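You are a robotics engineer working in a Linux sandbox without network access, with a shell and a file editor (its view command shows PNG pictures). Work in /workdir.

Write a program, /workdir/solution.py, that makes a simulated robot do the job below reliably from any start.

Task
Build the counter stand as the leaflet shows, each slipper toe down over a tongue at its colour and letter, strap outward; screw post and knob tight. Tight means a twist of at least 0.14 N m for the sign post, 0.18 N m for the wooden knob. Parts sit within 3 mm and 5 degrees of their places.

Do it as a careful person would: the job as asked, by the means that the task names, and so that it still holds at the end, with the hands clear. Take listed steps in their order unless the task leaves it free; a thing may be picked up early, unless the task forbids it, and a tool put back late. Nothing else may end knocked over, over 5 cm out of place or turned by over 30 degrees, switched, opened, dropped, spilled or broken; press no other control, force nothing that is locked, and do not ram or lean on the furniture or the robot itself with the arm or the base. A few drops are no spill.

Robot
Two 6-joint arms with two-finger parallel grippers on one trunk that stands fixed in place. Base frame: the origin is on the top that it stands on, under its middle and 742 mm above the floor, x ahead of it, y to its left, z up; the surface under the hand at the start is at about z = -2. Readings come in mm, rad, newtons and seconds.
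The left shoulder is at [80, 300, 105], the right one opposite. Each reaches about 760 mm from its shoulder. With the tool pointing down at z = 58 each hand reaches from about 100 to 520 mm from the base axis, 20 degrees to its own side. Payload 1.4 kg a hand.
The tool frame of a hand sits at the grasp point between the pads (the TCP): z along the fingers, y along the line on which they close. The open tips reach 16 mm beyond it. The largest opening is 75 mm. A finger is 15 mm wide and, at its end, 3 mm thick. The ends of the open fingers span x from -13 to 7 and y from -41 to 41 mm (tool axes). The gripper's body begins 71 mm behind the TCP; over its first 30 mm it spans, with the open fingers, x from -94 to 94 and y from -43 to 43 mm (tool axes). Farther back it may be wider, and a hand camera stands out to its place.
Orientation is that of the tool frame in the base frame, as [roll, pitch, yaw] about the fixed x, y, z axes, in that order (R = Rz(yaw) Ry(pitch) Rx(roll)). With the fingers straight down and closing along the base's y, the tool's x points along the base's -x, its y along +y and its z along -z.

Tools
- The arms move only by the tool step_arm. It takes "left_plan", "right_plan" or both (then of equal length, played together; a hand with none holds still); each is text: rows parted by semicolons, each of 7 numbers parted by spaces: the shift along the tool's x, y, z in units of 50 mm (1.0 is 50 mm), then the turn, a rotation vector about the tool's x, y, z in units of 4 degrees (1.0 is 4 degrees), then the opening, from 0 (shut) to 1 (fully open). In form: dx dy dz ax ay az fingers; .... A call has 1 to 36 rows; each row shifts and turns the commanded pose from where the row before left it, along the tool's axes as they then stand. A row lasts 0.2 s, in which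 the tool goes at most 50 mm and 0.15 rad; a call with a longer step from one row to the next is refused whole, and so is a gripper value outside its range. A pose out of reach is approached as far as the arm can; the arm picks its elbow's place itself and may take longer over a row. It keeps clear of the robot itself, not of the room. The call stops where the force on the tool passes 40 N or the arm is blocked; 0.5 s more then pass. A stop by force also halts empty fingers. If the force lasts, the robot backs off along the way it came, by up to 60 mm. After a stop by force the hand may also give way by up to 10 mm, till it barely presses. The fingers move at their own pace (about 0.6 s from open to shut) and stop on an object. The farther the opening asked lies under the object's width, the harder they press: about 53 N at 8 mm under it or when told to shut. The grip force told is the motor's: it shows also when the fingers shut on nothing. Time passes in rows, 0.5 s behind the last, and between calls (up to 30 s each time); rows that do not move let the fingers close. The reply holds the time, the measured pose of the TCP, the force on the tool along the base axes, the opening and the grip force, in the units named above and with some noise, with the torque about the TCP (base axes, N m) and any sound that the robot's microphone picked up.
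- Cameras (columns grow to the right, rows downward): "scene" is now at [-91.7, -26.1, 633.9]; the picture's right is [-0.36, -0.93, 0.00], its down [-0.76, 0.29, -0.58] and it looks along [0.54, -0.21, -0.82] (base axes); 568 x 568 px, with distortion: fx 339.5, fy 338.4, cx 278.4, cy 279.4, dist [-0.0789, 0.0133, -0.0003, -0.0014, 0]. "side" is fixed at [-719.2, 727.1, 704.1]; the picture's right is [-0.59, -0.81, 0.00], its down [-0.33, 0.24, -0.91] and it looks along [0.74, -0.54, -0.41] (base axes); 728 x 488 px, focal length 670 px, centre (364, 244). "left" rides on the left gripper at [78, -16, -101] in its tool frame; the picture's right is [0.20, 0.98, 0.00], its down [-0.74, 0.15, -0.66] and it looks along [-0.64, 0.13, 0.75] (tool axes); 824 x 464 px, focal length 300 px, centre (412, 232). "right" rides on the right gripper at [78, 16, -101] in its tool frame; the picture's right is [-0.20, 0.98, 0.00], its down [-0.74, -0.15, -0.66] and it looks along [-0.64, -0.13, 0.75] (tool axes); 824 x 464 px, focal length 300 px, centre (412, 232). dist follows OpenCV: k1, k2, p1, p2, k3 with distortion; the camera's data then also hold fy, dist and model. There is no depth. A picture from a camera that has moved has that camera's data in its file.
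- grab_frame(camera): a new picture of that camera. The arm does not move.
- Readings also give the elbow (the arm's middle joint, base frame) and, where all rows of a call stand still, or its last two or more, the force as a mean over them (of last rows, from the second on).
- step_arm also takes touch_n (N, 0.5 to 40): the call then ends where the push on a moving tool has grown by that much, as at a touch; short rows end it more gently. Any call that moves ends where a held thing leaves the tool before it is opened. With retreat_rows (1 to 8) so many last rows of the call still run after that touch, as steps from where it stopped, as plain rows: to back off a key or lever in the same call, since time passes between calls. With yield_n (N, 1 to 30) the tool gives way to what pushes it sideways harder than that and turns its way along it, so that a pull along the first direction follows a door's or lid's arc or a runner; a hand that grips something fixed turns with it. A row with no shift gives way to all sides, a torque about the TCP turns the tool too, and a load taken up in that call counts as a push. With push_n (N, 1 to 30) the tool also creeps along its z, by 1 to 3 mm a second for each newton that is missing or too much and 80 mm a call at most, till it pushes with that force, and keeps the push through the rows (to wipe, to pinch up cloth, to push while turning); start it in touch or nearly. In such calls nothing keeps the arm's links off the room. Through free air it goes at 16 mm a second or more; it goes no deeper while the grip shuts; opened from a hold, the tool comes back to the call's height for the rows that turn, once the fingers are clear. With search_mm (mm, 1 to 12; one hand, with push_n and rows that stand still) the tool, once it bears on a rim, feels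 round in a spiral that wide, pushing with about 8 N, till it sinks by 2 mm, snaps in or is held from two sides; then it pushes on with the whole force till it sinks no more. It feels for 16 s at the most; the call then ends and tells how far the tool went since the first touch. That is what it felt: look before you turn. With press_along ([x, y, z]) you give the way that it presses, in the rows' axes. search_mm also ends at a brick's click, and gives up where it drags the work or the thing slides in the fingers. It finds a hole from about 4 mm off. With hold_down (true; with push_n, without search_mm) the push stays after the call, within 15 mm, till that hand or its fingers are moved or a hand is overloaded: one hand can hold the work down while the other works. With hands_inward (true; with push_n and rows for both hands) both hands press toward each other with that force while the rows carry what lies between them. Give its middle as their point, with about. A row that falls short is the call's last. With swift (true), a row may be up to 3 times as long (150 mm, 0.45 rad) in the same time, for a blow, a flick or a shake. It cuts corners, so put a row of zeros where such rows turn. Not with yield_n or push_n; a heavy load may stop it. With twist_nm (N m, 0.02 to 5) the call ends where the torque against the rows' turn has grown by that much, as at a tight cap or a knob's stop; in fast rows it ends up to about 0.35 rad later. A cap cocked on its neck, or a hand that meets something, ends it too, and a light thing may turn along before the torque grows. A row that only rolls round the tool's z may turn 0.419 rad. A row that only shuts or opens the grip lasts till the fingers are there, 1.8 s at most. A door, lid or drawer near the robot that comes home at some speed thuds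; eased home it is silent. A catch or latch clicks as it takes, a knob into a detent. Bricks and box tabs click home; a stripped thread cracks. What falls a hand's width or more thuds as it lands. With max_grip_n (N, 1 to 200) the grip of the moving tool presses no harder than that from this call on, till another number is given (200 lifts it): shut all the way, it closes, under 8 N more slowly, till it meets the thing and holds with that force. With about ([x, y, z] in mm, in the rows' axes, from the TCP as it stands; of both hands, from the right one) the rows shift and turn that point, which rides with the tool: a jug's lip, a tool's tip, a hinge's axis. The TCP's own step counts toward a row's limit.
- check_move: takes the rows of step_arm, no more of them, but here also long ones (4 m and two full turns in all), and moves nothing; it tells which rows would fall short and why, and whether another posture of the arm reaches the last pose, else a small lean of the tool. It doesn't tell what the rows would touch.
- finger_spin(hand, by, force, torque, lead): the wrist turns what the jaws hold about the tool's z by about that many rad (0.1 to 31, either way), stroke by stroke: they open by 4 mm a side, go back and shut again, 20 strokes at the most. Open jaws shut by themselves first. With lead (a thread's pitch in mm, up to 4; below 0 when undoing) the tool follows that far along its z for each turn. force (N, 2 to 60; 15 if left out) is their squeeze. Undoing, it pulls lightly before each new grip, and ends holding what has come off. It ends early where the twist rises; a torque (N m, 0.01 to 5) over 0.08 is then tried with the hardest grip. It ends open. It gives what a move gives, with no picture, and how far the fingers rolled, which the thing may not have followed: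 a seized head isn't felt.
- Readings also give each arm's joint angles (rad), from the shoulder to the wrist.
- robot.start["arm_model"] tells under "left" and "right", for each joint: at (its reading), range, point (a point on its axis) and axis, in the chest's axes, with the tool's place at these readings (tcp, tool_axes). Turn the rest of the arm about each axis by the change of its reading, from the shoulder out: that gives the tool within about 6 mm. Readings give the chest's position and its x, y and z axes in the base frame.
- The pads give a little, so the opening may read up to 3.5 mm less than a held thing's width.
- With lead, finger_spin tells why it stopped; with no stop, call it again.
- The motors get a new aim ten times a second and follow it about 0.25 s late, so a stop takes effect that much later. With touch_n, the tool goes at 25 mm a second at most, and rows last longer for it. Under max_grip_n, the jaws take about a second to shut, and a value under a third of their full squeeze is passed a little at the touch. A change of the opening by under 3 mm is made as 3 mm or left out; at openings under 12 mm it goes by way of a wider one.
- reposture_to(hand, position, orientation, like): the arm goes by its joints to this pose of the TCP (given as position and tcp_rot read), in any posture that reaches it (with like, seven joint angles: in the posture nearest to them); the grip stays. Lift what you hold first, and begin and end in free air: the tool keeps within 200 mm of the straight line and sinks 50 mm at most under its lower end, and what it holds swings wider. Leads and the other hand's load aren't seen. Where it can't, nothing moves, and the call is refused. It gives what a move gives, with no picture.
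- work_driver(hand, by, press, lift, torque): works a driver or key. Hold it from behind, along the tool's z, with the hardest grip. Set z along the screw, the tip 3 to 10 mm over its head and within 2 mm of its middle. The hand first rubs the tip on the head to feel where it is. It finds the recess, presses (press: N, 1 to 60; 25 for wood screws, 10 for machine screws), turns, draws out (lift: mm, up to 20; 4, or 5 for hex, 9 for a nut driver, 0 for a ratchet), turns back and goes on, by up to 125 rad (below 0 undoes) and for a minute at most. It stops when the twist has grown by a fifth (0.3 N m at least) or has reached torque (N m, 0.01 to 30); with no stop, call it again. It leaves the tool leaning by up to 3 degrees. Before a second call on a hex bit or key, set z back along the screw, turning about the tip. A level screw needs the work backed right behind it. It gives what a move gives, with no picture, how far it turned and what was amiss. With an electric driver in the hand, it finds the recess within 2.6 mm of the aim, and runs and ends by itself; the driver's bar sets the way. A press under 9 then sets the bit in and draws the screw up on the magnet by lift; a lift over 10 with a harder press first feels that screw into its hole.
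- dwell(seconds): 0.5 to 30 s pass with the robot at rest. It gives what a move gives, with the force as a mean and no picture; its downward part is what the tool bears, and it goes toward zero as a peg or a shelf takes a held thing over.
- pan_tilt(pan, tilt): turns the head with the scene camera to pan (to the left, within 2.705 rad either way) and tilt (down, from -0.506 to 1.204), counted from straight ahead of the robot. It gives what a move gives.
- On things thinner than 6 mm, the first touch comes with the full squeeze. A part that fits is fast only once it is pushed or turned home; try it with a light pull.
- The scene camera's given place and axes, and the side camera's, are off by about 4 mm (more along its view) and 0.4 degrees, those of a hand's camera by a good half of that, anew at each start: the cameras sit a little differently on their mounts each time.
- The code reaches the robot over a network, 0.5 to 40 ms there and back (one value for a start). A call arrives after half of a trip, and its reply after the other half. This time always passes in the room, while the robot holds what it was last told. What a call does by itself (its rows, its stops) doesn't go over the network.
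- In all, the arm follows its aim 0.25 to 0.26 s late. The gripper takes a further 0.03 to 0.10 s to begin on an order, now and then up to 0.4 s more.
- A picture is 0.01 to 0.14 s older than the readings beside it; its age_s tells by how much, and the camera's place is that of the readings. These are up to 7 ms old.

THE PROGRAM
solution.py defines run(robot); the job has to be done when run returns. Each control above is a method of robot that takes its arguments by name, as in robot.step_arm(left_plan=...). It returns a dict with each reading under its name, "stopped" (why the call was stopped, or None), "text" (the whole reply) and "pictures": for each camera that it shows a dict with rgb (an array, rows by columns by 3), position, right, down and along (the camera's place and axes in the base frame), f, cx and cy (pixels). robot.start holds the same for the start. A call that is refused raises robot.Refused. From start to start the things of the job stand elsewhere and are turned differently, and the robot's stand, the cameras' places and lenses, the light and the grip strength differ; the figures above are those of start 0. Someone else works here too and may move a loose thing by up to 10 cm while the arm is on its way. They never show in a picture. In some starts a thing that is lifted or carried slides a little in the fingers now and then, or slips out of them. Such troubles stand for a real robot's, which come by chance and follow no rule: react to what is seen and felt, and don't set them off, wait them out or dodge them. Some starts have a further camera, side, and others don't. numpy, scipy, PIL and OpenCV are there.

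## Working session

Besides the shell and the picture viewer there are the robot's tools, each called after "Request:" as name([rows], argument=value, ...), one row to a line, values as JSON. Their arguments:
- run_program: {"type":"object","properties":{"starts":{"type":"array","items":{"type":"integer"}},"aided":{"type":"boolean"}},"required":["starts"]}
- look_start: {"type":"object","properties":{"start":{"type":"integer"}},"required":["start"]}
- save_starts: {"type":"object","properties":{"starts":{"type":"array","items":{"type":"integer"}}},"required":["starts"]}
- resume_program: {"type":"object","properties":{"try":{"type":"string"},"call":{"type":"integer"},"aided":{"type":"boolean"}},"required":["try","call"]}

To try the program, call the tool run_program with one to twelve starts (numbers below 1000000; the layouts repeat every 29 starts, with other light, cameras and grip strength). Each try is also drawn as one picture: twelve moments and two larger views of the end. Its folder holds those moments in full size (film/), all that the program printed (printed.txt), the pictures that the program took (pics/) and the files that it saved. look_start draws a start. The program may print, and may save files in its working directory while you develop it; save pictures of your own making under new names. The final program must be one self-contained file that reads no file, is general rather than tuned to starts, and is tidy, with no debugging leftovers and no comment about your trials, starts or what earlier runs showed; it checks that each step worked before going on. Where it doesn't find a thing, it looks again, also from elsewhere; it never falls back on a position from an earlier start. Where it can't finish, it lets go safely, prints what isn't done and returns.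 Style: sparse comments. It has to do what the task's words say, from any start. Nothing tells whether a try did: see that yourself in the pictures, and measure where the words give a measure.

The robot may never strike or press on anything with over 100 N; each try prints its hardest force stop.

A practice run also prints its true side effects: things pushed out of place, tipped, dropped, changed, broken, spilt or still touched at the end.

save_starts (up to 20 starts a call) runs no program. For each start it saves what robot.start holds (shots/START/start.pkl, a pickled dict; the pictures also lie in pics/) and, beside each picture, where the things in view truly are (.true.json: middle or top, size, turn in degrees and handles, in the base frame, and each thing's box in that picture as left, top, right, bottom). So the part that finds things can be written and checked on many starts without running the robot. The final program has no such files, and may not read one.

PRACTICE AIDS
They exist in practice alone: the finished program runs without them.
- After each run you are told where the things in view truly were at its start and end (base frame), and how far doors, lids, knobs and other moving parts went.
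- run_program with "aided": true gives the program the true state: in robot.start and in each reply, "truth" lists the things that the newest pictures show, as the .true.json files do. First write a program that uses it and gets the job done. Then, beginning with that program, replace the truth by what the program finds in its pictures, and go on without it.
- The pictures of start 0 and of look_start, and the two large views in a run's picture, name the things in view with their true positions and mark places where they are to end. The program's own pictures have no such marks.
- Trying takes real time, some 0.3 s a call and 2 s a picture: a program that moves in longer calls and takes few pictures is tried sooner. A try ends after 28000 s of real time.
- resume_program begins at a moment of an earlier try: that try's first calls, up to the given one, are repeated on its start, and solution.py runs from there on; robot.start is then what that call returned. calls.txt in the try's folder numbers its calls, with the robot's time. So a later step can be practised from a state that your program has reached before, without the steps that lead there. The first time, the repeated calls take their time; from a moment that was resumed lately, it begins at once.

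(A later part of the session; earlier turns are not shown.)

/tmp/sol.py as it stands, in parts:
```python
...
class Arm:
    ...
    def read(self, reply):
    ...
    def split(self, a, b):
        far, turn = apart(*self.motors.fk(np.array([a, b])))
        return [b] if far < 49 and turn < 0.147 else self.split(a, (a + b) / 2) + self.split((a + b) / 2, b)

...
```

```bash
cd /workdir/runs; for s in 158 165 166 170 172 181; do echo "== $s"; python3 - <<EOF
import re
L=open('046_start$s/log.txt').read().split('setting the slippers straight',1)[1]
cur=[]
for l in L.split('\n'):
    m=re.search(r'lean\? (\d) (\S+) (\S+) mid (\S+) (\S+) toe (\S+)',l)
    if m: cur.append('%s:%s(%s)'%(m[1],m[4],m[6])+('?' if float(m[2])<60 or float(m[3])<.75 else '')); continue
    if re.search('NUDGE|RETAKE|REST|END|TROUBLE',l):
        if cur: print('   ',' '.join(cur)); cur=[]
        print(l[:100])
EOF
done
```

```text
== 158
    0:7.1(-0.1) 1:15.8(-4.0) 2:8.1(-0.9) 3:14.1(-2.4) 4:-6.2(0.1) 5:-5.1(2.7)
1898.5 RETAKE right 54.00 8.28
1922.7 REST 0 mid -3.3 9.5 toe -2.4 1.2 up -0.3 lean -0.7 5.9 yaw 0.1  true 
1922.7 NUDGE purple slipper 1 right 3.23 [-0.16 0.98 -0.15] [13.4 17.0 -3.9]
1952.9 RETAKE left 18.40 9.28
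1968.0 REST 2 mid -7.7 9.5 toe -0.3 2.5 up -0.2 lean -5.3 4.9 yaw 0.2  true 
1968.0 NUDGE teal slipper 1 left 1.98 [0.59 -0.04 -0.81] [-18.5 2.2 -2.7]
    0:-3.8(-2.6) 1:11.2(-3.1) 2:-8.4(-1.4) 3:6.8(-3.5) 4:-6.4(0.5) 5:-8.0(3.2)
2014.4 NUDGE purple slipper 1 right 2.89 [-0.20 0.96 -0.20] [9.4 11.3 -2.1]
2031.8 NUDGE teal slipper 1 left 1.96 [0.60 0.11 -0.79] [-7.2 1.2 -0.9]
    0:-4.0(-2.8) 1:13.2(-3.1) 2:-2.2(-1.6) 3:6.7(-3.8) 4:-6.5(0.8)
2078.5 NUDGE purple slipper 1 right 2.81 [-0.24 0.94 -0.23] [11.3 13.7 -2.8]
2110.2 RETAKE left 18.40 8.45
2125.5 REST 3 mid -0.7 9.6 toe 1.1 1.6 up -0.5 lean -1.2 5.7 yaw -0.3  true 
2129.1 END
== 165
    0:3.3(-2.2) 1:-9.5(5.8) 2:1.2(0.8) 3:1.3(1.2) 4:-9.0(6.4) 5:0.6(0.6)
2165.7 RETAKE left 18.40 -8.41
2182.1 REST 1 mid 0.8 10.2 toe 1.2 1.9 up -0.3 lean -0.7 5.9 yaw 1.7  true 
2182.1 NUDGE orange slipper 2 right 2.19 [0.53 -0.05 -0.85] [5.6 -5.8 -1.3]
    0:1.8(-3.5) 1:-0.5(1.4)? 1:0.6(1.0) 2:0.3(-0.2) 3:1.5(1.3) 4:-8.3(5.8) 5:0.3(0.0)
2236.8 NUDGE orange slipper 2 right 2.15 [0.58 0.10 -0.81] [5.0 -5.8 -1.2]
    3:1.8(1.6) 4:-9.8(6.1) 5:2.2(-3.7)
2274.5 NUDGE orange slipper 2 right 2.18 [0.52 -0.02 -0.86] [6.6 -7.5 -1.7]
2294.4 END
== 166
    0:13.4(-5.9) 1:2.9(-1.8) 2:-10.0(5.4) 3:-1.2(0.5) 4:8.3(-1.9) 5:-0.9(1.6)
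1769.6 NUDGE purple slipper 2 right 2.37 [0.30 0.75 -0.59] [-1.1 -17.7 -3.3]
1798.2 RETAKE left 55.50 -9.22
1814.4 REST 2 mid -0.9 8.9 toe -1.5 2.7 up -0.7 lean 0.5 4.4 yaw 0.0  true 
1819.5 RETAKE right 54.00 9.64
1835.3 REST 4 mid -1.6 9.8 toe 0.1 1.0 up -0.7 lean -1.4 6.2 yaw 0.8  true 
    0:12.0(-6.1) 1:1.7(-3.3) 2:-1.3(-1.8) 3:-0.9(0.6) 4:-1.4(1.2) 5:0.8(0.4)
1873.0 NUDGE purple slipper 2 right 2.27 [0.47 0.59 -0.66] [-1.0 -15.3 -2.8]
    0:10.2(-6.8) 1:1.7(-2.5) 5:0.5(1.1)
1908.1 NUDGE purple slipper 2 right 2.34 [0.19 0.81 -0.56] [-0.9 -12.4 -2.2]
1937.7 END
== 170
    0:-4.0(3.2) 1:-11.5(2.7) 2:-13.6(2.3) 3:12.7(-5.5) 4:6.6(-0.3) 5:12.6(-3.6)
1929.4 NUDGE purple slipper 1 right 2.00 [0.32 0.60 -0.73] [-6.3 -10.7 -1.6]
1947.3 NUDGE teal slipper 2 left 2.07 [0.55 -0.49 -0.67] [-7.9 14.2 -2.3]
1972.7 NUDGE teal slipper 1 left 2.05 [0.59 -0.41 -0.70] [-17.3 1.5 -3.3]
1993.1 RETAKE left 54.00 8.06
2008.7 REST 4 mid -1.7 8.8 toe 0.4 3.5 up -0.5 lean -1.3 3.8 yaw -0.8  true 
2012.8 RETAKE right 54.00 14.39
2030.3 REST 5 mid -0.6 9.9 toe 1.7 2.1 up -0.5 lean -1.5 5.5 yaw -0.8  true 
    0:-3.8(3.3) 1:-9.3(4.0) 2:-13.3(2.3) 3:11.1(-5.8) 4:-2.2(0.4) 5:-1.4(1.1)
2064.2 NUDGE purple slipper 1 right 2.02 [0.34 0.62 -0.71] [-4.4 -7.6 -1.1]
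2091.7 RETAKE left 18.40 -12.56
2107.9 REST 2 mid -0.5 6.9 toe -0.8 2.6 up -0.3 lean 0.2 3.0 yaw -0.1  true 
2115.2 RETAKE left 18.40 13.13
2131.6 REST 3 mid 13.9 9.4 toe -1.7 1.8 up -1.2 lean 11.0 5.4 yaw 0.3  true 
    0:-4.7(3.1) 1:-9.6(4.7) 2:0.5(-0.1) 3:13.2(-3.7) 4:-9.1(0.0)
2165.7 NUDGE purple slipper 1 right 1.93 [0.34 0.54 -0.77] [-4.7 -8.0 -1.3]
2192.8 RETAKE left 18.40 14.50
2208.5 REST 3 mid -0.9 3.2 toe 0.1 3.2 up -0.9 lean -0.8 -0.0 yaw 0.6  true 
2212.5 RETAKE left 54.00 -8.31
2227.7 REST 4 mid 1.6 11.1 toe 1.5 1.2 up 0.4 lean 0.2 7.0 yaw -0.6  true 
2237.1 END
== 172
    0:10.6(-2.2) 1:12.0(-3.2) 2:10.4(-1.2) 3:-7.9(3.4) 4:3.7(-0.2) 5:3.6(-0.9)
1891.4 NUDGE purple slipper 2 right 2.21 [0.31 0.66 -0.68] [1.1 -13.1 -1.6]
1913.5 RETAKE left 18.40 13.49
1929.2 REST 1 mid 11.0 10.0 toe -1.3 3.0 up 0.6 lean 8.9 4.9 yaw -0.8  true 
1933.5 RETAKE left 18.40 11.46
1948.2 REST 2 mid 8.8 10.6 toe -0.6 3.3 up 0.9 lean 6.9 5.1 yaw -1.2  true 
    0:8.1(-1.2) 1:10.7(-0.8) 2:10.8(-2.2) 3:-10.0(3.6)? 3:-11.6(3.1) 5:4.9(-0.9)
1986.1 NUDGE purple slipper 2 right 2.27 [0.16 0.71 -0.68] [1.0 -9.2 -0.9]
2007.5 RETAKE left 18.40 12.05
2022.5 REST 1 mid 10.6 10.2 toe -1.8 3.0 up -1.4 lean 8.9 5.1 yaw -0.1  true 
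2022.5 NUDGE teal slipper 1 left 2.21 [0.63 -0.16 -0.76] [11.0 7.3 -1.5]
2039.7 NUDGE teal slipper 2 right 2.81 [0.18 0.78 -0.59] [-0.6 12.8 -1.8]
    0:6.9(-3.5) 1:12.3(-2.7) 2:7.2(-2.5) 3:-8.4(4.0) 4:4.8(-0.3) 5:7.1(1.8)
2094.9 NUDGE purple slipper 2 right 2.28 [0.24 0.67 -0.70] [0.7 -7.1 -0.8]
2116.1 RETAKE left 18.40 13.53
2130.5 REST 1 mid 11.5 6.0 toe -2.5 3.6 up -1.0 lean 9.9 1.6 yaw 0.0  true 
2130.5 NUDGE teal slipper 1 left 2.22 [0.60 0.07 -0.80] [5.8 3.7 -0.6]
2154.1 RETAKE right 54.00 8.36
2168.2 REST 5 mid -1.0 8.5 toe -0.2 2.2 up -0.8 lean -0.8 4.4 yaw 0.9  true 
2177.9 END
== 181
    0:-3.1(2.6) 1:-11.8(3.7) 2:15.2(-4.6) 3:12.8(-5.5)? 3:13.0(-5.1) 4:-11.3(4.3) 5:12.5(-5.7)
2179.7 NUDGE purple slipper 2 right 3.00 [0.43 0.52 -0.74] [-4.8 -12.0 -1.9]
2211.1 RETAKE left 54.00 14.81
2228.7 REST 3 mid -4.3 8.9 toe -3.4 2.0 up 0.1 lean -0.4 4.9 yaw -1.2  true 
2235.9 RETAKE right 54.00 -10.32
2251.7 REST 4 mid 8.1 10.6 toe -2.0 3.5 up -0.8 lean 7.5 4.9 yaw -1.6  true 
2257.2 RETAKE right 54.00 14.42
2274.6 REST 5 mid -1.8 10.3 toe 0.8 1.5 up -0.3 lean -1.9 6.2 yaw 0.4  true 
    0:-3.3(3.6)? 0:-3.7(3.1) 1:-8.4(4.6) 2:13.1(-5.2) 3:-3.6(-3.2) 4:8.9(-1.6) 5:-2.2(0.5)
2317.1 NUDGE purple slipper 2 right 2.78 [0.56 0.48 -0.67] [-2.8 -7.3 -1.1]
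2345.5 RETAKE left 54.00 10.27
2361.2 REST 4 mid 0.7 8.8 toe 1.5 4.0 up -0.1 lean -0.9 3.4 yaw 2.0  true 
    0:-3.7(2.8) 1:-8.3(4.5) 2:14.3(-5.2) 3:-4.0(-3.6) 4:2.5(3.9) 5:-2.2(0.5)
2402.2 NUDGE purple slipper 2 right 3.06 [0.59 0.54 -0.59] [-2.7 -7.0 -1.0]
2424.2 END
```

```bash
cd /workdir/runs; for s in 98 109 107 102; do echo "== $s"; awk '/CHECKPOINT.*the post/{f=1} /SCREW/{if(f)exit} f' 043_start$s/log.txt | grep -v -E "  base |   pic |sight " | cut -c1-170; done
```

```text
== 98
1214.8 CHECKPOINT 700 the post cpu 94
1215.9   seek rack 0.68/0.94 0.69/0.94 0.02/0.07 0.02/0.07
1215.9   seek sign 0.88/0.99 0.88/0.99
1215.9   seek post 0.38/0.92
1215.9   seek knob 0.53/0.83
1215.9 TAKE post right grasp 161 [0.0 0.0 174.0] [0.61 0.35 -0.71] 25 cost 2.13 0.00
1220.5   seek rack 0.70/0.97 0.70/0.96 0.02/0.07 0.01/0.06
1220.5   seek sign 0.88/0.98 0.88/0.98
1220.5   seek post 0.39/0.90
1220.5   seek knob 0.57/0.87
1225.9 closed 23.80 25 53.80 [-1.0 1.0 -2.8] [-3.7 -1.1 -1.2 0.3 -0.8 -0.2]
1227.9 bring post right 1.58
1239.7 watch 901 314 4.01
1249.3 feel 1 4
1253.1    settle [1.00 -1.00 1.00 -1.00 -1.00 1.00] [-3.7 -2.7 3.2 1.5 4.2 -8.9] [0.6 -19.0 4.5 -9.9 -0.9 -3.5] [-0.19 0.52 -0.04]
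1256.2 seat 0 [0.77 -0.31 -0.26] [0.6 0.4 2.5]
1256.2 JOG 0 1 -2 1 -3 0 [362.0 -169.0] -88
1258.0 feel 1 4
1261.8    settle [1.00 -1.00 1.00 -1.00 -1.00 1.00] [1.0 -0.3 2.3 1.4 -1.0 -2.8] [5.2 -15.2 2.4 -10.5 -5.0 2.0] [0.82 0.27 0.81]
1264.0    settle [1.00 -1.00 1.00 -1.00 -1.00 1.00] [-4.7 2.9 -0.5 -1.6 3.5 -6.2] [0.5 -12.3 2.0 -12.1 -1.4 -4.2] [-2.0 0.6 0.3]
1266.1    settle [1.00 -1.00 1.00 -1.00 -1.00 1.00] [-1.8 -3.8 3.0 -5.7 -1.2 3.1] [0.7 -17.1 6.0 -18.0 -4.0 1.4] [-1.3 0.6 -0.5]
1268.2    settle [1.00 -1.00 1.00 -1.00 -1.00 1.00] [2.6 1.4 -7.1 2.5 -3.6 5.9] [4.0 -14.2 -3.1 -12.4 -7.1 6.1] [-0.2 -0.1 -1.3]
1271.1 seat 1 [0.4 -1.2 -6.3] [4.0 -1.7 3.1]
1271.1 JOG -10 0 15 14 -4 9 [362.0 -169.0] -88
1271.1 seated? [-0.5 -1.8 -6.2]
1284.1 swung
1284.1 JOG -11 0 13 14 -4 9 [362.0 -169.0] -88
1286.0 thread -114.00 -0.99 0.94 [-3.0 -5.8 -8.9]
1286.0 JOG -11 0 13 14 -4 9 [362.0 -169.0] -88
== 109
1119.7 CHECKPOINT 627 the post cpu 102
1120.9   seek rack 0.67/0.88 0.67/0.89 0.03/0.10 0.03/0.10
1120.9   seek sign
1120.9   seek post
1120.9   seek knob 0.63/0.95
1120.9 TAKE post right grasp 163 [0.0 0.0 174.0] [0.75 0.43 -0.50] 25 cost 2.37 0.00
1126.2   seek rack 0.64/0.86 0.65/0.86 0.03/0.09 0.03/0.09
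1126.2   seek sign 0.09/0.34 0.09/0.34 0.15/0.59 0.15/0.59
1126.2   seek post 0.51/0.94
1126.2   seek knob 0.58/0.95
1131.5 closed 23.90 25 56.20 [2.0 0.1 -1.8] [1.00 -0.64 -0.10 0.18 0.22 0.01]
1133.5 bring post right 1.82
1140.0 watch 901 52 3.39
1148.8 feel 1 3
1152.8    settle [1.00 -1.00 1.00 -1.00 -1.00 1.00] [-1.0 -0.3 6.0 -4.2 0.5 -2.9] [1.2 -25.0 6.8 -18.0 0.1 1.5] [-0.6 0.3 1.5]
1154.9    settle [1.00 -1.00 1.00 -1.00 -1.00 1.00] [-0.1 -2.1 -0.7 -0.1 -0.4 0.3] [1.1 -27.1 6.1 -18.1 -0.3 1.8] [-0.3 -0.2 -1.2]
1157.8 seat 0 [-1.0 -0.9 -6.7] [2.9 2.0 1.3]
1157.8 JOG -4 0 13 14 -2 0 [303.0 132.0] -82
1157.8 seated? [-0.7 0.6 -6.6]
1159.6 swung
1159.6 JOG -4 0 13 14 -2 0 [303.0 132.0] -82
1161.6 thread -6.00 -0.55 0.25 [-3.7 -4.1 -5.3]
1161.6 JOG -4 0 13 14 -2 0 [303.0 132.0] -82
== 107
1195.1 CHECKPOINT 686 the post cpu 91
1196.2   seek rack 0.10/0.44 0.10/0.44
1196.2   seek sign
1196.2   seek post 0.68/0.96
1196.2   seek knob
1196.2 TAKE post right grasp 137 [0.0 0.0 174.0] [0.68 -0.18 -0.71] 25 cost 2.49 0.00
1209.1   seek rack 0.85/0.94 0.85/0.94 0.03/0.11 0.03/0.12
1209.1   seek sign 0.29/0.78 0.29/0.78 0.29/0.94 0.29/0.94
1209.1   seek post 0.61/0.90
1209.1   seek knob
1215.0 closed 23.80 25 51.70 [2.0 0.7 0.5] [-0.08 0.21 0.99 0.09 0.01 0.09]
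1217.0 bring post right 2.07
1225.2 watch 901 276 4.00
1232.8 feel 1 4
1236.6    settle [1.00 -1.00 1.00 -1.00 -1.00 1.00] [1.8 -1.1 -0.3 -2.9 -4.0 7.3] [11.7 -13.4 3.5 -18.8 -13.8 16.2] [-0.64 -0.47 -0.55]
1238.7    settle [1.00 -1.00 1.00 -1.00 -1.00 1.00] [-0.3 -2.9 7.5 -7.1 0.2 -4.3] [9.8 -17.4 11.8 -26.1 -13.4 10.9] [-1.1 0.4 1.2]
1240.8    settle [1.00 -1.00 1.00 -1.00 -1.00 1.00] [2.4 -2.6 -3.7 4.7 -1.2 -0.5] [14.1 -18.8 4.4 -17.7 -14.5 13.4] [0.6 -0.0 -1.3]
1243.0    settle [1.00 -1.00 1.00 -1.00 -1.00 1.00] [-1.8 -0.6 1.3 -1.4 3.1 -4.0] [6.3 -18.4 7.3 -21.7 -9.2 8.4] [-0.49 -0.01 0.08]
1246.1 seat 0 [2.3 -0.4 -5.6] [1.9 0.7 0.8]
1246.1 JOG 2 0 1 1 -12 13 [279.0 -208.0] -16
1246.1 seated? [-0.3 -0.3 -6.1]
1250.2 swung
1250.2 JOG 2 0 1 1 -12 12 [279.0 -208.0] -16
1252.2 thread -78.00 -0.63 0.51 [-2.4 -4.0 -9.9]
1252.2 JOG 2 0 1 1 -12 12 [279.0 -208.0] -16
== 102
1132.5 CHECKPOINT 654 the post cpu 81
1133.6   seek rack 0.80/0.97 0.80/0.96 0.04/0.16 0.04/0.16
1133.6   seek sign 0.84/0.97 0.84/0.97 0.13/0.31 0.13/0.31
1133.6   seek post 0.23/0.61
1133.6   seek knob 0.64/0.87
1133.6 TAKE post left grasp 123 [0.0 0.0 174.0] [0.61 -0.61 -0.50] 25 cost 1.46 0.00
1147.9   seek rack 0.70/0.95 0.70/0.95 0.05/0.20 0.05/0.19
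1147.9   seek sign 0.85/0.97 0.85/0.97 0.10/0.28 0.10/0.28
1147.9   seek post 0.52/0.89
1147.9   seek knob 0.71/0.87
1151.8 closed 23.80 25 53.30 [0.2 0.0 -1.4] [-2.9 -0.1 -0.8 -0.1 -0.4 0.2]
1153.8 bring post left 1.10
1159.5 watch 901 177 4.60
1166.5 feel 1 4
1170.3    settle [-1.00 -1.00 1.00 -1.00 1.00 -1.00] [-0.0 -3.2 7.0 -5.2 -3.0 -0.4] [-3.8 -28.2 13.9 -28.6 15.0 -8.4] [0.35 0.78 0.68]
1172.5    settle [-1.00 -1.00 1.00 -1.00 1.00 -1.00] [-0.9 -4.9 10.3 -9.7 -1.1 1.1] [-4.7 -34.2 24.2 -39.0 13.9 -7.4] [-0.11 0.78 0.51]
1174.6    settle [-1.00 -1.00 1.00 -1.00 1.00 -1.00] [-0.5 0.6 -5.2 4.8 3.9 -0.5] [-4.9 -31.3 14.9 -30.3 18.2 -8.3] [-0.2 -0.7 -1.3]
1176.7    settle [-1.00 -1.00 1.00 -1.00 1.00 -1.00] [-0.4 3.6 -2.9 2.8 3.3 1.5] [-5.0 -27.1 14.0 -29.2 19.9 -6.6] [0.2 -1.2 0.7]
1179.8 seat 0 [-1.5 -0.8 -6.2] [3.1 -0.4 -0.2]
1179.8 JOG -1 0 -2 -2 7 2 [522.0 144.0] 179
1179.8 seated? [0.4 -0.0 -6.0]
1185.4 swung
1185.4 JOG -1 0 -2 -2 8 2 [522.0 144.0] 179
1187.3 thread -114.00 -0.51 0.47 [-7.8 -2.5 -7.4]
1187.3 JOG -1 0 -2 -2 8 2 [522.0 144.0] 179
```

```bash
cd /workdir/dev; cat scout.py; cat vis.py; cat mkcp.py; grep CHECKPOINT ../runs/046_start{164,181,172,170,158}/log.txt | grep -E "post|sign|knob|straight"
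```

```text
# Finding the things: roughly with the head's camera, then closely with a hand's.

class Scout:
    def __init__(self, rig):
        self.rig = rig

    def scene(self, pan, tilt=0.85):
        rig = self.rig
        rig.call("pan_tilt", pan=float(pan), tilt=float(tilt))
        pic = rig.robot.grab_frame(camera="scene")["pictures"]["scene"]
        view = View(pic)
        view.T = rig.head @ view.told
        view.arm, view.balls = None, tuple(map(np.concatenate, zip(*(arm.balls() for arm in rig.arms))))
        rig.record(view, pic, None)  # DEV
        return view

    def level(self, thing, p):
        rig, rack = self.rig, self.rig.things["rack"]
        on_rack = not rack.seats and rack.T is not None and (np.abs(at(inv(rack.T), p)[:2]) < [25, 115]).all()
        return rig.floor + BASE_H * (np.hypot(*at(inv(rig.cal.base()), p)[:2]) < BASE_R) + 22 * (on_rack and thing is not rack)

    def evidence(self, view, thing):
        """For each pixel, how much it speaks for or against the thing; other things and the robot tell nothing."""
        rig, known = self.rig, view.hidden.astype(np.uint8)
        others = [t for t in rig.things.values() if t.T is not None and not t.lost and t is not thing]
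        hulls = [at(t.place, P) for t in others if t not in thing.seats for _, P in t.pieces[:3]]
        hulls += [at(rig.cal.base(), patch(k, 94, 118, 24, 5)[0]) for k in range(6) if thing.colour in (PLACES[k][0], "wood")]
        for C in (at(inv(view.T), P) for P in hulls):
            view.hide(C, 2, known)
        C, radii = at(inv(view.T), view.balls[0]), view.balls[1]
        for uv, c, r in zip(view.pixels(C), C, radii):
            if c[2] > 60 and np.abs(uv).max() < 2000:
                cv2.circle(known, uv.astype(int).tolist(), int(view.f[0] * r / c[2]), 1, -1)
        spots = view.on_level(np.mgrid[0:view.w:8, 0:view.h:8].T, rig.floor + 20)
        far = np.min([np.linalg.norm(spots - arm.chain.foot, axis=1) for arm in rig.arms], 0)
        near = far < 800 + 1.6 * thing.points[:, 2].max()
        near = 1 if thing.hand else cv2.resize(near.reshape(-(-view.h // 8), -1).astype(np.float32), (view.w, view.h))
        return np.where(known, 0, 2 * view.map(thing.colour) * near - 1).astype(np.float32)

    def seek(self, thing, view, around=None):
        """The best fit of the thing anywhere in the picture, or within around of its last place; None if it isn't there."""
        evidence, tried, fits = self.evidence(view, thing), [], []
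        if around:
            half = around + np.ptp(thing.points, axis=0).max() / 2
            uv = view.project(at(thing.T, thing.middle) + corners([-half] * 3, [half] * 3))
            (u0, v0), (u1, v1) = np.clip([uv.min(0), uv.max(0)], 0, 9999).astype(int)
            window, evidence = evidence[v0:v1, u0:u1], np.minimum(evidence, 0)
            evidence[v0:v1, u0:u1] = window
        taken = [at(t.T, t.middle) for t in self.loose()
                 if t.colour == thing.colour and t.rough and not t.lost and t is not thing]
        spread = [8, 8, 6, 10, 10, 8] if thing.fallen else [6, 6, 1, 0.1, 0.1, 8]
        rests = thing.rests if thing.fallen else thing.rests[:1]
        for _, T in guesses(view, thing, evidence, rests, lambda p: self.level(thing, p)):
            middle = at(T, thing.middle)
            if around and np.linalg.norm(middle - at(thing.T, thing.middle)) > around:
                continue
            if any(np.linalg.norm(middle - p) < 55 for p in taken):
                continue
            if around and thing.seats and apart(T, thing.T)[1] > np.pi / 2:
                continue
            new = all(far > 20 or turn > 0.6 for far, turn in (apart(T, S) for S in tried))
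            if new and len(tried) < (12 if thing.fallen else 4):
                tried.append(T)
                fit = self.rig.fit(thing, view, T, variance(spread, thing.level_axes(T)), 8 if view.arm else 3)
                fit.value = agreement(view, thing, fit.T, evidence)[0] * fit.share
                fits.append(fit)
        note("  seek", thing.name, *("%.2f/%.2f" % (f.value, f.share) for f in fits))
        return max((fit for fit in fits if fit.share > 0.55 and fit.value > 0.18), key=lambda fit: fit.value, default=None)

    def put(self, thing, T):
        thing.T, thing.lost = T, False
        for tongue, seat in thing.seats.items():
            tongue.T, tongue.lost = T @ seat, False
        if isinstance(thing, Post) and not thing.fallen:
            self.rig.fixed["block"] = [drum(T, 36, -14, 0)]

    def locate(self, thing, views, around=None):
        fits = [(fit, view) for view in views for fit in [self.seek(thing, view, around)] if fit]
        if fits:
            fit, view = max(fits, key=lambda f: f[0].value)
            self.put(thing, fit.T)
            thing.rough = not view.arm or fit.value < 0.4 or np.linalg.norm(at(fit.T, thing.middle) - view.T[:3, 3]) > 430
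            if not thing.rough:
                self.study(thing, view)
        return bool(fits)

    def study(self, thing, view):
        """What only shows from close by: a slipper's foot, the lean of each tongue, the top of a fallen sign."""
        rig = self.rig
        if isinstance(thing, Slipper) and not thing.fallen:
            fits = {}
            for foot in "RL":
                thing.wear(foot)
                fits[foot] = rig.fit(thing, view, thing.T, variance([3, 3, 1.5, 0.3, 0.3, 3]))
            thing.rightness += fits["R"].sharp - fits["L"].sharp
            thing.wear("R" if thing.rightness > 0 else "L")
            thing.T = rig.fit(thing, view, thing.T, variance([3, 3, 0.5, 0.1, 0.1, 3])).T
            note("foot", thing.name, fits["R"].sharp, fits["L"].sharp, thing.T[:3, 3], view.T[:3, 3] - thing.T[:3, 3])
        for tongue, seat in thing.seats.items():
            upright = thing.T @ pose(p=[0, 40 * np.floor(seat[1, 3] / 40) + 20, 5])
            prior = variance([0.5, 1.2, 0.3, 0.7, 0.2, 0.3])
            fits = [rig.fit(tongue, view, upright @ pose(rx(lean * DEG), [0, 0.15 * lean, 0]), prior, 4)
                    for lean in (-3, 0, 3)]
            tongue.T = max(fits, key=lambda fit: fit.met).T
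            note("lean", tongue.name, *(fit.share for fit in fits), untwist(inv(upright) @ tongue.T) * [1, 1, 1, 57, 57, 57])
        if thing.seats:
            thing.fill({tongue: inv(thing.T) @ tongue.T for tongue in thing.seats})
        if isinstance(thing, Sign) and thing.fallen:
            eye = at(inv(thing.T), view.T[:3, 3])
            P = np.mgrid[-38:39:2, 0:1, 28:40:2].reshape(3, -1).T + [0, 10 * np.sign(eye[1]), 0]
            poses = [thing.T, thing.T @ pose(ry(np.pi), 50 * UP)]
            pink = [sample(view.hsv[..., 1], view.project(at(T, P))[None]).mean() for T in poses]
            thing.T, thing.rough = poses[np.argmin(pink)], abs(unit(eye)[1]) < 0.35 or np.ptp(pink) < 0.02
            note("sign text", *pink)

    def views_of(self, thing, count=4, near=210, facing=None):
        """Pictures of the thing from a free hand, each from another side."""
        rig, used, steep = self.rig, [], 0.92 if isinstance(thing, Slipper) and not thing.mounted else 0.7
        points, middle = at(thing.T, corners(thing.points.min(0), thing.points.max(0))), at(thing.T, thing.middle)
        inner, names = at(thing.T, thing.points[::len(thing.points) // 24 + 1]), [t.name for t in (thing, *thing.seats)]
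        for _ in range(count):
            options = []
            for arm in (arm for arm in rig.arms if not arm.held):
                q, C = (a[:400] for a in arm.viewpoints(points, near, 400, 22, 85, count=20000))
                clear = arm.space(alone=not arm.other.held).clearance(q, 32) > 31 if len(q) else []
                q, eyes = q[clear], C[clear, :3, 3]
                far = np.linalg.norm(middle - eyes, axis=1)
                rays = (middle - eyes) / far[:, None]
                cost = far / 150 + np.abs(rays[:, 2] + steep) * 3 + travel(q, arm.q) / 1500
                cost += [4 * (1 - rig.visible(eye, inner, arm.other.balls(), names, thing.colour).mean()) for eye in eyes]
                cost += sum(3 * np.maximum(rays @ ray, 0) ** 4 for ray in used)
                cost += 0 if facing is None else 4 * np.abs(rays @ facing)
                options.append((cost.min(initial=99), arm, q, cost))
            for _, arm, q, cost in sorted(options, key=lambda o: o[0]):
                if len(q):
                    self.give_way(arm, q[cost.argmin()], 45)
                if arm.take_best(q, cost, 30):
                    view = arm.look()
                    rig.sight_base(view)
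                    view.T = arm.camera()
                    used.append(unit(middle - view.T[:3, 3]))
                    yield view
                    break

    def give_way(self, arm, postures, gap):
        if not arm.other.held and ball_gaps(*arm.balls(postures), *arm.other.balls()).min() < gap:
            arm.other.park(postures)

    def loose(self):
        rack = self.rig.things["rack"]
        return [t for t in self.rig.things.values() if not (t.mounted or t.hand or t in rack.seats or isinstance(t, Leaflet))]

    def inspect(self, thing, around=130):
        for view in self.views_of(thing, 3, facing=thing.T[:3, 1] if thing.seats else None):
            for other in self.loose():
                if other.rough and other is not thing and isinstance(other, (Sign, Post, Knob)) and not other.lost:
                    if view.arm.frames(at(other.T, other.points)):
                        self.locate(other, [view], 40)
            leaflet = self.rig.things["leaflet"]
            if leaflet.rough and np.linalg.norm(leaflet.T[:3, 3] - view.T[:3, 3]) < 450:
                fit = self.rig.fit(leaflet, view, leaflet.T, variance([6, 6, 0.5, 0.1, 0.3, 1.5]), 10)
                note("leaflet", fit.met, fit.share, fit.x)
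                if fit.met > 80 and fit.share > 0.5:
                    leaflet.T, leaflet.rough = fit.T, False
            if self.locate(thing, [view], around) and not thing.rough:
                if thing.fallen:
                    self.measure(thing, [4, 4, 4, 6, 6, 6], pose(p=thing.middle), [view])
                return True
        thing.rough = thing.lost
        return False

    def measure(self, thing, spread, pivot=np.eye(4), views=(), count=1):
        """Settle the pose of a thing at rest by pictures from several sides."""
        self.rig.loosen(thing, spread, pivot)
        seen = sum(self.rig.sight(thing, view).ok for view in views)
        for view in self.views_of(thing, count + 2, 170):
            seen += self.rig.sight(thing, view).ok
            if seen >= count + len(views):
                break
        return seen > 0

    def overview(self):
        """Pictures of the whole table, with the free arms swung out of the way."""
        arms = [arm for arm in self.rig.arms if not arm.held]
        for arm in arms:
            arm.park()
            arm.follow([arm.q, np.array([-2.4 * arm.chain.side, 0.45, 0.75, 1.45, 0, 0])])
        views = [self.scene(pan) for pan in (0.8, 0, -0.8)]
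        for arm in arms:
            arm.follow([arm.q, arm.parked()])
        return views

    def glance(self, thing):
        """See with the head's camera whether something has been moved, and if so look at it closely."""
        view = self.scene(np.clip(heading(thing.T[:3, 3] + self.rig.cal.base()[:3, 3]), -0.8, 0.8))
        moved = []
        for other in self.loose():
            fit = not other.lost and not other.fallen and self.seek(other, view, 140)
            if fit and fit.value > 0.3:
                middle = at(fit.T, other.middle)
                if min(np.linalg.norm(middle - p) for p in [at(other.T, other.middle), *other.glimpses]) > 30:
                    stay = self.seek(other, view, 22)
                    if stay and stay.value > 0.75 * fit.value:
                        continue
                    note("MOVED", other.name, fit.T[:3, 3] - other.T[:3, 3])
                    other.glimpses.append(middle)
                    self.put(other, fit.T)
                    other.rough = True
                    moved.append(other)
        for other in moved:
            self.make_sure(other)
        return bool(moved)

    def find(self, thing):
        """Look where it was last known, then over the whole table with the head, then all over it with the hands."""
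        last, thing.lost = thing.T, True
        thing.fallen = self.rig.table is not None and not isinstance(thing, Rack)
        if last is not None and (self.inspect(thing, 250) or self.locate(thing, self.overview()) and self.inspect(thing)):
            return
        spots = np.array([[x, y, self.rig.floor] for x in (100, 400) for y in (-540, -320, -100, 100, 320, 540)])
        first = [0, 700 * np.sign(self.rig.cal.base()[1, 3]), 0] if last is None else last[:3, 3]
        for spot in sorted(spots, key=lambda p: np.linalg.norm(p - first)):
            thing.T, thing.lost = pose(p=spot) @ thing.rests[-1], True
            if self.locate(thing, list(self.views_of(thing, 1, 360))) and self.inspect(thing):
                return
        thing.T, thing.lost = last, True
        raise Trouble("the %s is nowhere to be seen" % thing.name)

    def survey(self):
        rig = self.rig
        for arm in rig.arms:
            arm.fold()
        views = self.overview()
        if not self.find_stand(views) and not self.find_stand([self.scene(pan, 0.7) for pan in (0.3, -0.3)]):
            raise Trouble("the base is nowhere to be seen")
        for thing in self.loose():
            thing.lost = not self.locate(thing, views)
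        ends = np.vstack([at(T, corners(-half, half)) for group in rig.solids().values() for T, half, _ in group])
        rig.fixed["bounds"] = [box(pose(p=[ends[:, 0].max() + 150, 0, 400]), [100, 1200, 600])]
        for s in (1, -1):
            edge = max((s * ends[:, 1]).max(), 350)
            rig.fixed["bounds"] += [box(pose(p=[400, s * (edge + far), 0]), [800, 300, high])
                                    for far, high in ((470, 120), (700, 900))]
        for arm in rig.arms[::-1]:
            arm.other.park()
            for gap in (75, 0):
                arm.jaws(gap)
                arm.fit_mount()
            before = rig.cal.base()
            rig.calibrate(arm, 6)
            change = rig.cal.base() @ inv(before)
            rig.head = change @ rig.head
            for thing in self.loose() + [rig.things["leaflet"]]:
                if thing.T is not None:
                    self.put(thing, change @ thing.T)
        for thing in self.loose():
            self.make_sure(thing)
        feet = [at(t.T, t.points) for t in self.loose()]
        feet += [at(rig.cal.base(), ring(BASE_R, 0, 12)[0]), corners([20, -345, 0], [100, 345, 0])]
        rig.table = ConvexHull(np.vstack(feet)[:, :2]).equations

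    def make_sure(self, thing):
        if thing.lost or thing.rough and not self.inspect(thing):
            self.find(thing)

    def find_stand(self, views):
        rig, plane, turns = self.rig, pose(p=[400, 0, BASE_H - 3]), np.arange(0, 360, 6) * DEG
        _, T, view = max(((*seek_base(view, plane, 400, turns, 4), view) for view in views), key=lambda f: f[0])
        fit = Fit(base_outline([]), view, T, variance([6, 6, 2, 0.3, 0.3, 4]), 3)
        if fit.share < 0.5:
            return False
        rig.cal.set_base(fit.T, [8, 8, 4, 0.03])
        value, T = max((seek_leaflet(view, rig.floor, rig.rng) for view in views), key=lambda f: f[0])
        note("stand", fit.share, "leaflet", value, T[:3, 3], heading(T[:3, 0]))
        if value > 0.18:
            rig.things["leaflet"].T, rig.things["leaflet"].rough = T, True
        return True
# Pictures and model fitting.

HUES = {"orange": (26, 12, 0.42), "purple": (263, 28, 0.15), "teal": (176, 22, 0.24), "pink": (349, 18, 0.22),
        "wood": (32, 13, 0.25)}


def ramp(x, a, b):
    return np.clip((x - a) / (b - a), 0, 1)


def sample(img, uv):
    uv = np.clip(uv, -9, 9000).astype(np.float32)
    return cv2.remap(img, uv[..., 0], uv[..., 1], cv2.INTER_LINEAR, borderMode=cv2.BORDER_REPLICATE)


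def colour_cast(rgb):
    x = rgb[::4, ::4].reshape(-1, 3)
    x = np.log(x[(x.max(1) < 245) & (x.min(1) > 35)].astype(float))
    c, m = x - x.mean(1, keepdims=True), np.zeros(3)
    for r in (0.3, 0.15, 0.08, 0.08):
        near = np.linalg.norm(c - m, axis=1) < r
        if near.sum() > 50:
            m = np.median(c[near], 0)
    return m


class View:
    def __init__(self, pic, cast=None):
        rgb = np.asarray(pic["rgb"])
        self.rgb = rgb * np.exp(-(colour_cast(rgb) if cast is None else cast)).astype(np.float32)
        self.h, self.w = rgb.shape[:2]
        self.f = np.array([pic["f"], pic.get("fy", pic["f"])], float)
        self.c = np.array([pic["cx"], pic["cy"]], float) - 0.5
        self.dist = np.array(pic.get("dist", np.zeros(5)), float)
        self.told = self.T = pose(axes(pic["along"], np.array(pic["down"], float)), pic["position"])
        self.hidden = np.zeros((self.h, self.w), bool)
        self.soft = cv2.GaussianBlur(self.rgb, (0, 0), 0.7)
        self.hsv = cv2.cvtColor(cv2.GaussianBlur(self.rgb, (0, 0), 0.9), cv2.COLOR_RGB2HSV)
        self.maps = {}

    def map(self, name):
        """How much each pixel looks like the named colour."""
        if name not in self.maps:
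            h, s, v = np.moveaxis(self.hsv, -1, 0)
            if name in ("dark", "light"):
                m = np.log(self.soft.mean(2) + 8) * (1.5 if name == "light" else -1.5)
            else:
                hue, width, sat = HUES[name]
                m = ramp(np.abs((h - hue + 180) % 360 - 180), width * 1.3, width * 0.7)
                m = m * ramp(s, sat * 0.7, sat * 1.3) * ramp(v, 10, 24)
            self.maps[name] = m.astype(np.float32)
        return self.maps[name]

    def pixels(self, P):
        z = np.maximum(P[..., 2], 5.0)
        x, y = P[..., 0] / z, P[..., 1] / z
        if self.dist.any():
            k1, k2, p1, p2, k3 = self.dist
            r = np.minimum(x * x + y * y, 3.0)
            x, y = x * k + 2 * p1 * x * y + p2 * (r + 2 * x * x), y * k + 2 * p2 * x * y + p1 * (r + 2 * y * y)
        return np.stack([x, y], -1) * self.f + self.c

    def project(self, P):
        return self.pixels(at(inv(self.T), P))

    def rays(self, uv):
        xy = (np.asarray(uv, float).reshape(-1, 2) - self.c) / self.f
        if self.dist.any():
            xy = cv2.undistortPoints(xy[:, None], np.eye(3), self.dist)[:, 0]
        return np.column_stack([xy, np.ones(len(xy))]) @ self.T[:3, :3].T

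    def on_level(self, uv, z):
        d = self.rays(uv)
        return self.T[:3, 3] + d * ((z - self.T[2, 3]) / np.minimum(d[:, 2:], -1e-3))

    def shows(self, uv, edge=2):
        u, v = uv[..., 0], uv[..., 1]
        ok = (u >= edge) & (u < self.w - 1 - edge) & (v >= edge) & (v < self.h - 1 - edge)
        return ok & ~self.hidden[np.where(ok, v + 0.5, 0).astype(int), np.where(ok, u + 0.5, 0).astype(int)]

    def hide(self, P, grow=3, mask=None):
        """Leave out what lies behind the convex hull of these points (camera frame)."""
        if (P[:, 2] > 20).any():
            mask = self.hidden.view(np.uint8) if mask is None else mask
            hull = cv2.convexHull(np.clip(self.pixels(P), -4000, 4000).round().astype(np.int32))
            cv2.fillConvexPoly(mask, hull, 1)
            cv2.polylines(mask, [hull], True, 1, 2 * grow)


def match_edges(view, M, outline, reach):
    """Seek the picture's edge across each outline point. M places the model in the camera frame."""
    found, shown = [], 0
    steps = np.arange(-np.ceil(reach) - 3, np.ceil(reach) + 3.1, 0.5)
    for colour, P, along, out in outline(inv(M)[:3, 3]):
        C = at(M, P)
        uv = view.pixels(C)
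        t = view.pixels(C + 0.2 * along @ M[:3, :3].T) - uv
        t /= np.linalg.norm(t, axis=1, keepdims=True) + 1e-9
        n = t[:, ::-1] * [1, -1]
        n *= np.where(((view.pixels(C + 0.2 * out @ M[:3, :3].T) - uv) * n).sum(1) < 0, -1, 1)[:, None]
        keep = view.shows(uv) & (C[:, 2] > 20)
        if not keep.any():
            continue
        P, uv, t, n = P[keep], uv[keep], t[keep], n[keep]
        shown += len(P)
        line = uv[:, None] + steps[:, None] * n[:, None]
        rgb = sum(sample(view.soft, line + k * t[:, None]) for k in (-1, 0, 1)) / 3
        like = sample(view.map(colour), line)
        slope = np.linalg.norm(rgb[:, 6:-4] - rgb[:, 4:-6], axis=2)
        drop = np.clip(like[:, 1:-9] - like[:, 9:-1], 0, 1)[:, 1:-1]
        a, b, c = slope[:, :-2], slope[:, 1:-1], slope[:, 2:]
        s = steps[6:-6]
        score = np.sqrt(b) * drop * (drop > 0.15) * (b >= a) * (b > c) * np.exp(-0.7 * (s / reach) ** 2)
        k, i = score.argmax(1), np.arange(len(P))
        a, b, c = a[i, k], b[i, k], c[i, k]
        hit = uv + n * (s[k] + 0.25 * (a - c) / np.minimum(a - 2 * b + c, -1e-6))[:, None]
        ok = (score[i, k] > 0.3) & view.shows(hit)
        found.append((P[ok], hit[ok], n[ok]))
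    if not found:
        return np.zeros((0, 3)), np.zeros((0, 2)), np.zeros((0, 2)), 0
    return (*map(np.vstack, zip(*found)), shown)


def twist(x):
    return pose(rot(x[3:6]), x[:3])


def untwist(T):
    return np.r_[T[:3, 3], rotvec(T[:3, :3])]


def variance(spread, pivot=np.eye(4)):
    """Covariance of a pose that is unsure by spread (mm, degrees) along and about the axes of pivot."""
    J = np.array([untwist(pivot @ twist(d) @ inv(pivot)) for d in np.eye(6) * 1e-5]).T / 1e-5
    return J @ np.diag(np.square(np.multiply(spread, [1, 1, 1, DEG, DEG, DEG]))) @ J.T


class Fit:
    """Pose of a model whose outline best meets the picture's edges; prior is the covariance of the first guess."""

    def __init__(self, outline, view, guess, prior, reach=8):
        stiff = np.diag([0] * 6 + [1 / 0.4 ** 2])
        stiff[:6, :6] = np.linalg.inv(prior + variance([0.01] * 6))
        nudge = np.array([1e-2] * 3 + [1e-4] * 3 + [1e-2])
        x, M = np.zeros(7), inv(view.T) @ guess

        def misses(x):
            return ((view.pixels(at(M @ twist(x), P)) - hit) * n).sum(1) + x[6]

        for reach in [r for r in (24, 16, 10, 6, 4, 3, 2) if r <= max(reach * 1.3, 3)]:
            P, hit, n, self.shown = match_edges(view, M @ twist(x), outline, reach)
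            for scale in (0.8, 0.4, 0.3):
                r = misses(x)
                J = np.array([(misses(x + d) - r) / e for d, e in zip(np.diag(nudge), nudge)]).T
                w = 1 / (1 + (r / max(scale * reach, 0.6)) ** 2) ** 2 / max(1.0, 0.5 * reach) ** 2
                H = J.T @ (J * w[:, None]) + stiff
                x = x - np.linalg.solve(H, J.T @ (w * r) + stiff @ x)
        self.x, self.hits = x, hit  # DEV
        self.T = guess @ twist(x)
        self.info, self.pull = np.linalg.inv(np.linalg.inv(H)[:6, :6]) - stiff[:6, :6], (stiff @ x)[:6]
        self.met = float(np.exp(-0.5 * (misses(x) / 1.2) ** 2).sum())
        self.share = self.met / max(self.shown, 1)
        self.sharp = float(np.exp(-0.5 * (misses(x) / 0.6) ** 2).sum()) / max(self.shown, 1)
# python3 mkcp.py RUN N  -> cp.py
import sys,pickle,glob,zlib,base64,cv2
r=min(glob.glob(f'/workdir/runs/{sys.argv[1]}*'),key=len); n=int(sys.argv[2])
d=pickle.load(open(f'{r}/cp{n}.pkl','rb')); d['n']=n; d['pics']={}
for f in sorted(glob.glob(r+'/views/*.pkl')):
    v=pickle.load(open(f,'rb'))
    if v['cam'] not in d['pics']: d['pics'][v['cam']]=dict(v['pic'],rgb=cv2.imdecode(v['pic']['rgb'],1).shape)
    if {'left','right'}<=set(d['pics']): break
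open('/workdir/dev/cp.py','w').write('_CP = %r\n'%base64.b64encode(zlib.compress(pickle.dumps(d))))
../runs/046_start164/log.txt:1110.2 CHECKPOINT 617 the post cpu 100
../runs/046_start164/log.txt:1367.7 CHECKPOINT 717 the sign cpu 110
../runs/046_start164/log.txt:1449.4 CHECKPOINT 763 the knob cpu 116
../runs/046_start164/log.txt:1881.8 CHECKPOINT 929 setting the slippers straight cpu 164
../runs/046_start181/log.txt:1266.9 CHECKPOINT 694 the post cpu 100
../runs/046_start181/log.txt:1553.6 CHECKPOINT 812 the sign cpu 111
../runs/046_start181/log.txt:1664.4 CHECKPOINT 873 the knob cpu 124
../runs/046_start181/log.txt:2115.2 CHECKPOINT 1078 setting the slippers straight cpu 152
../runs/046_start172/log.txt:1085.7 CHECKPOINT 600 the post cpu 87
../runs/046_start172/log.txt:1365.8 CHECKPOINT 711 the sign cpu 98
../runs/046_start172/log.txt:1464.3 CHECKPOINT 763 the knob cpu 103
../runs/046_start172/log.txt:1859.3 CHECKPOINT 913 setting the slippers straight cpu 111
../runs/046_start170/log.txt:1145.5 CHECKPOINT 651 the post cpu 92
../runs/046_start170/log.txt:1433.9 CHECKPOINT 764 the sign cpu 104
../runs/046_start170/log.txt:1535.8 CHECKPOINT 817 the knob cpu 117
../runs/046_start170/log.txt:1889.6 CHECKPOINT 944 setting the slippers straight cpu 121
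../runs/046_start158/log.txt:1118.9 CHECKPOINT 627 the post cpu 104
../runs/046_start158/log.txt:1371.5 CHECKPOINT 729 the sign cpu 114
../runs/046_start158/log.txt:1483.1 CHECKPOINT 791 the knob cpu 121
../runs/046_start158/log.txt:1852.5 CHECKPOINT 926 setting the slippers straight cpu 126
```

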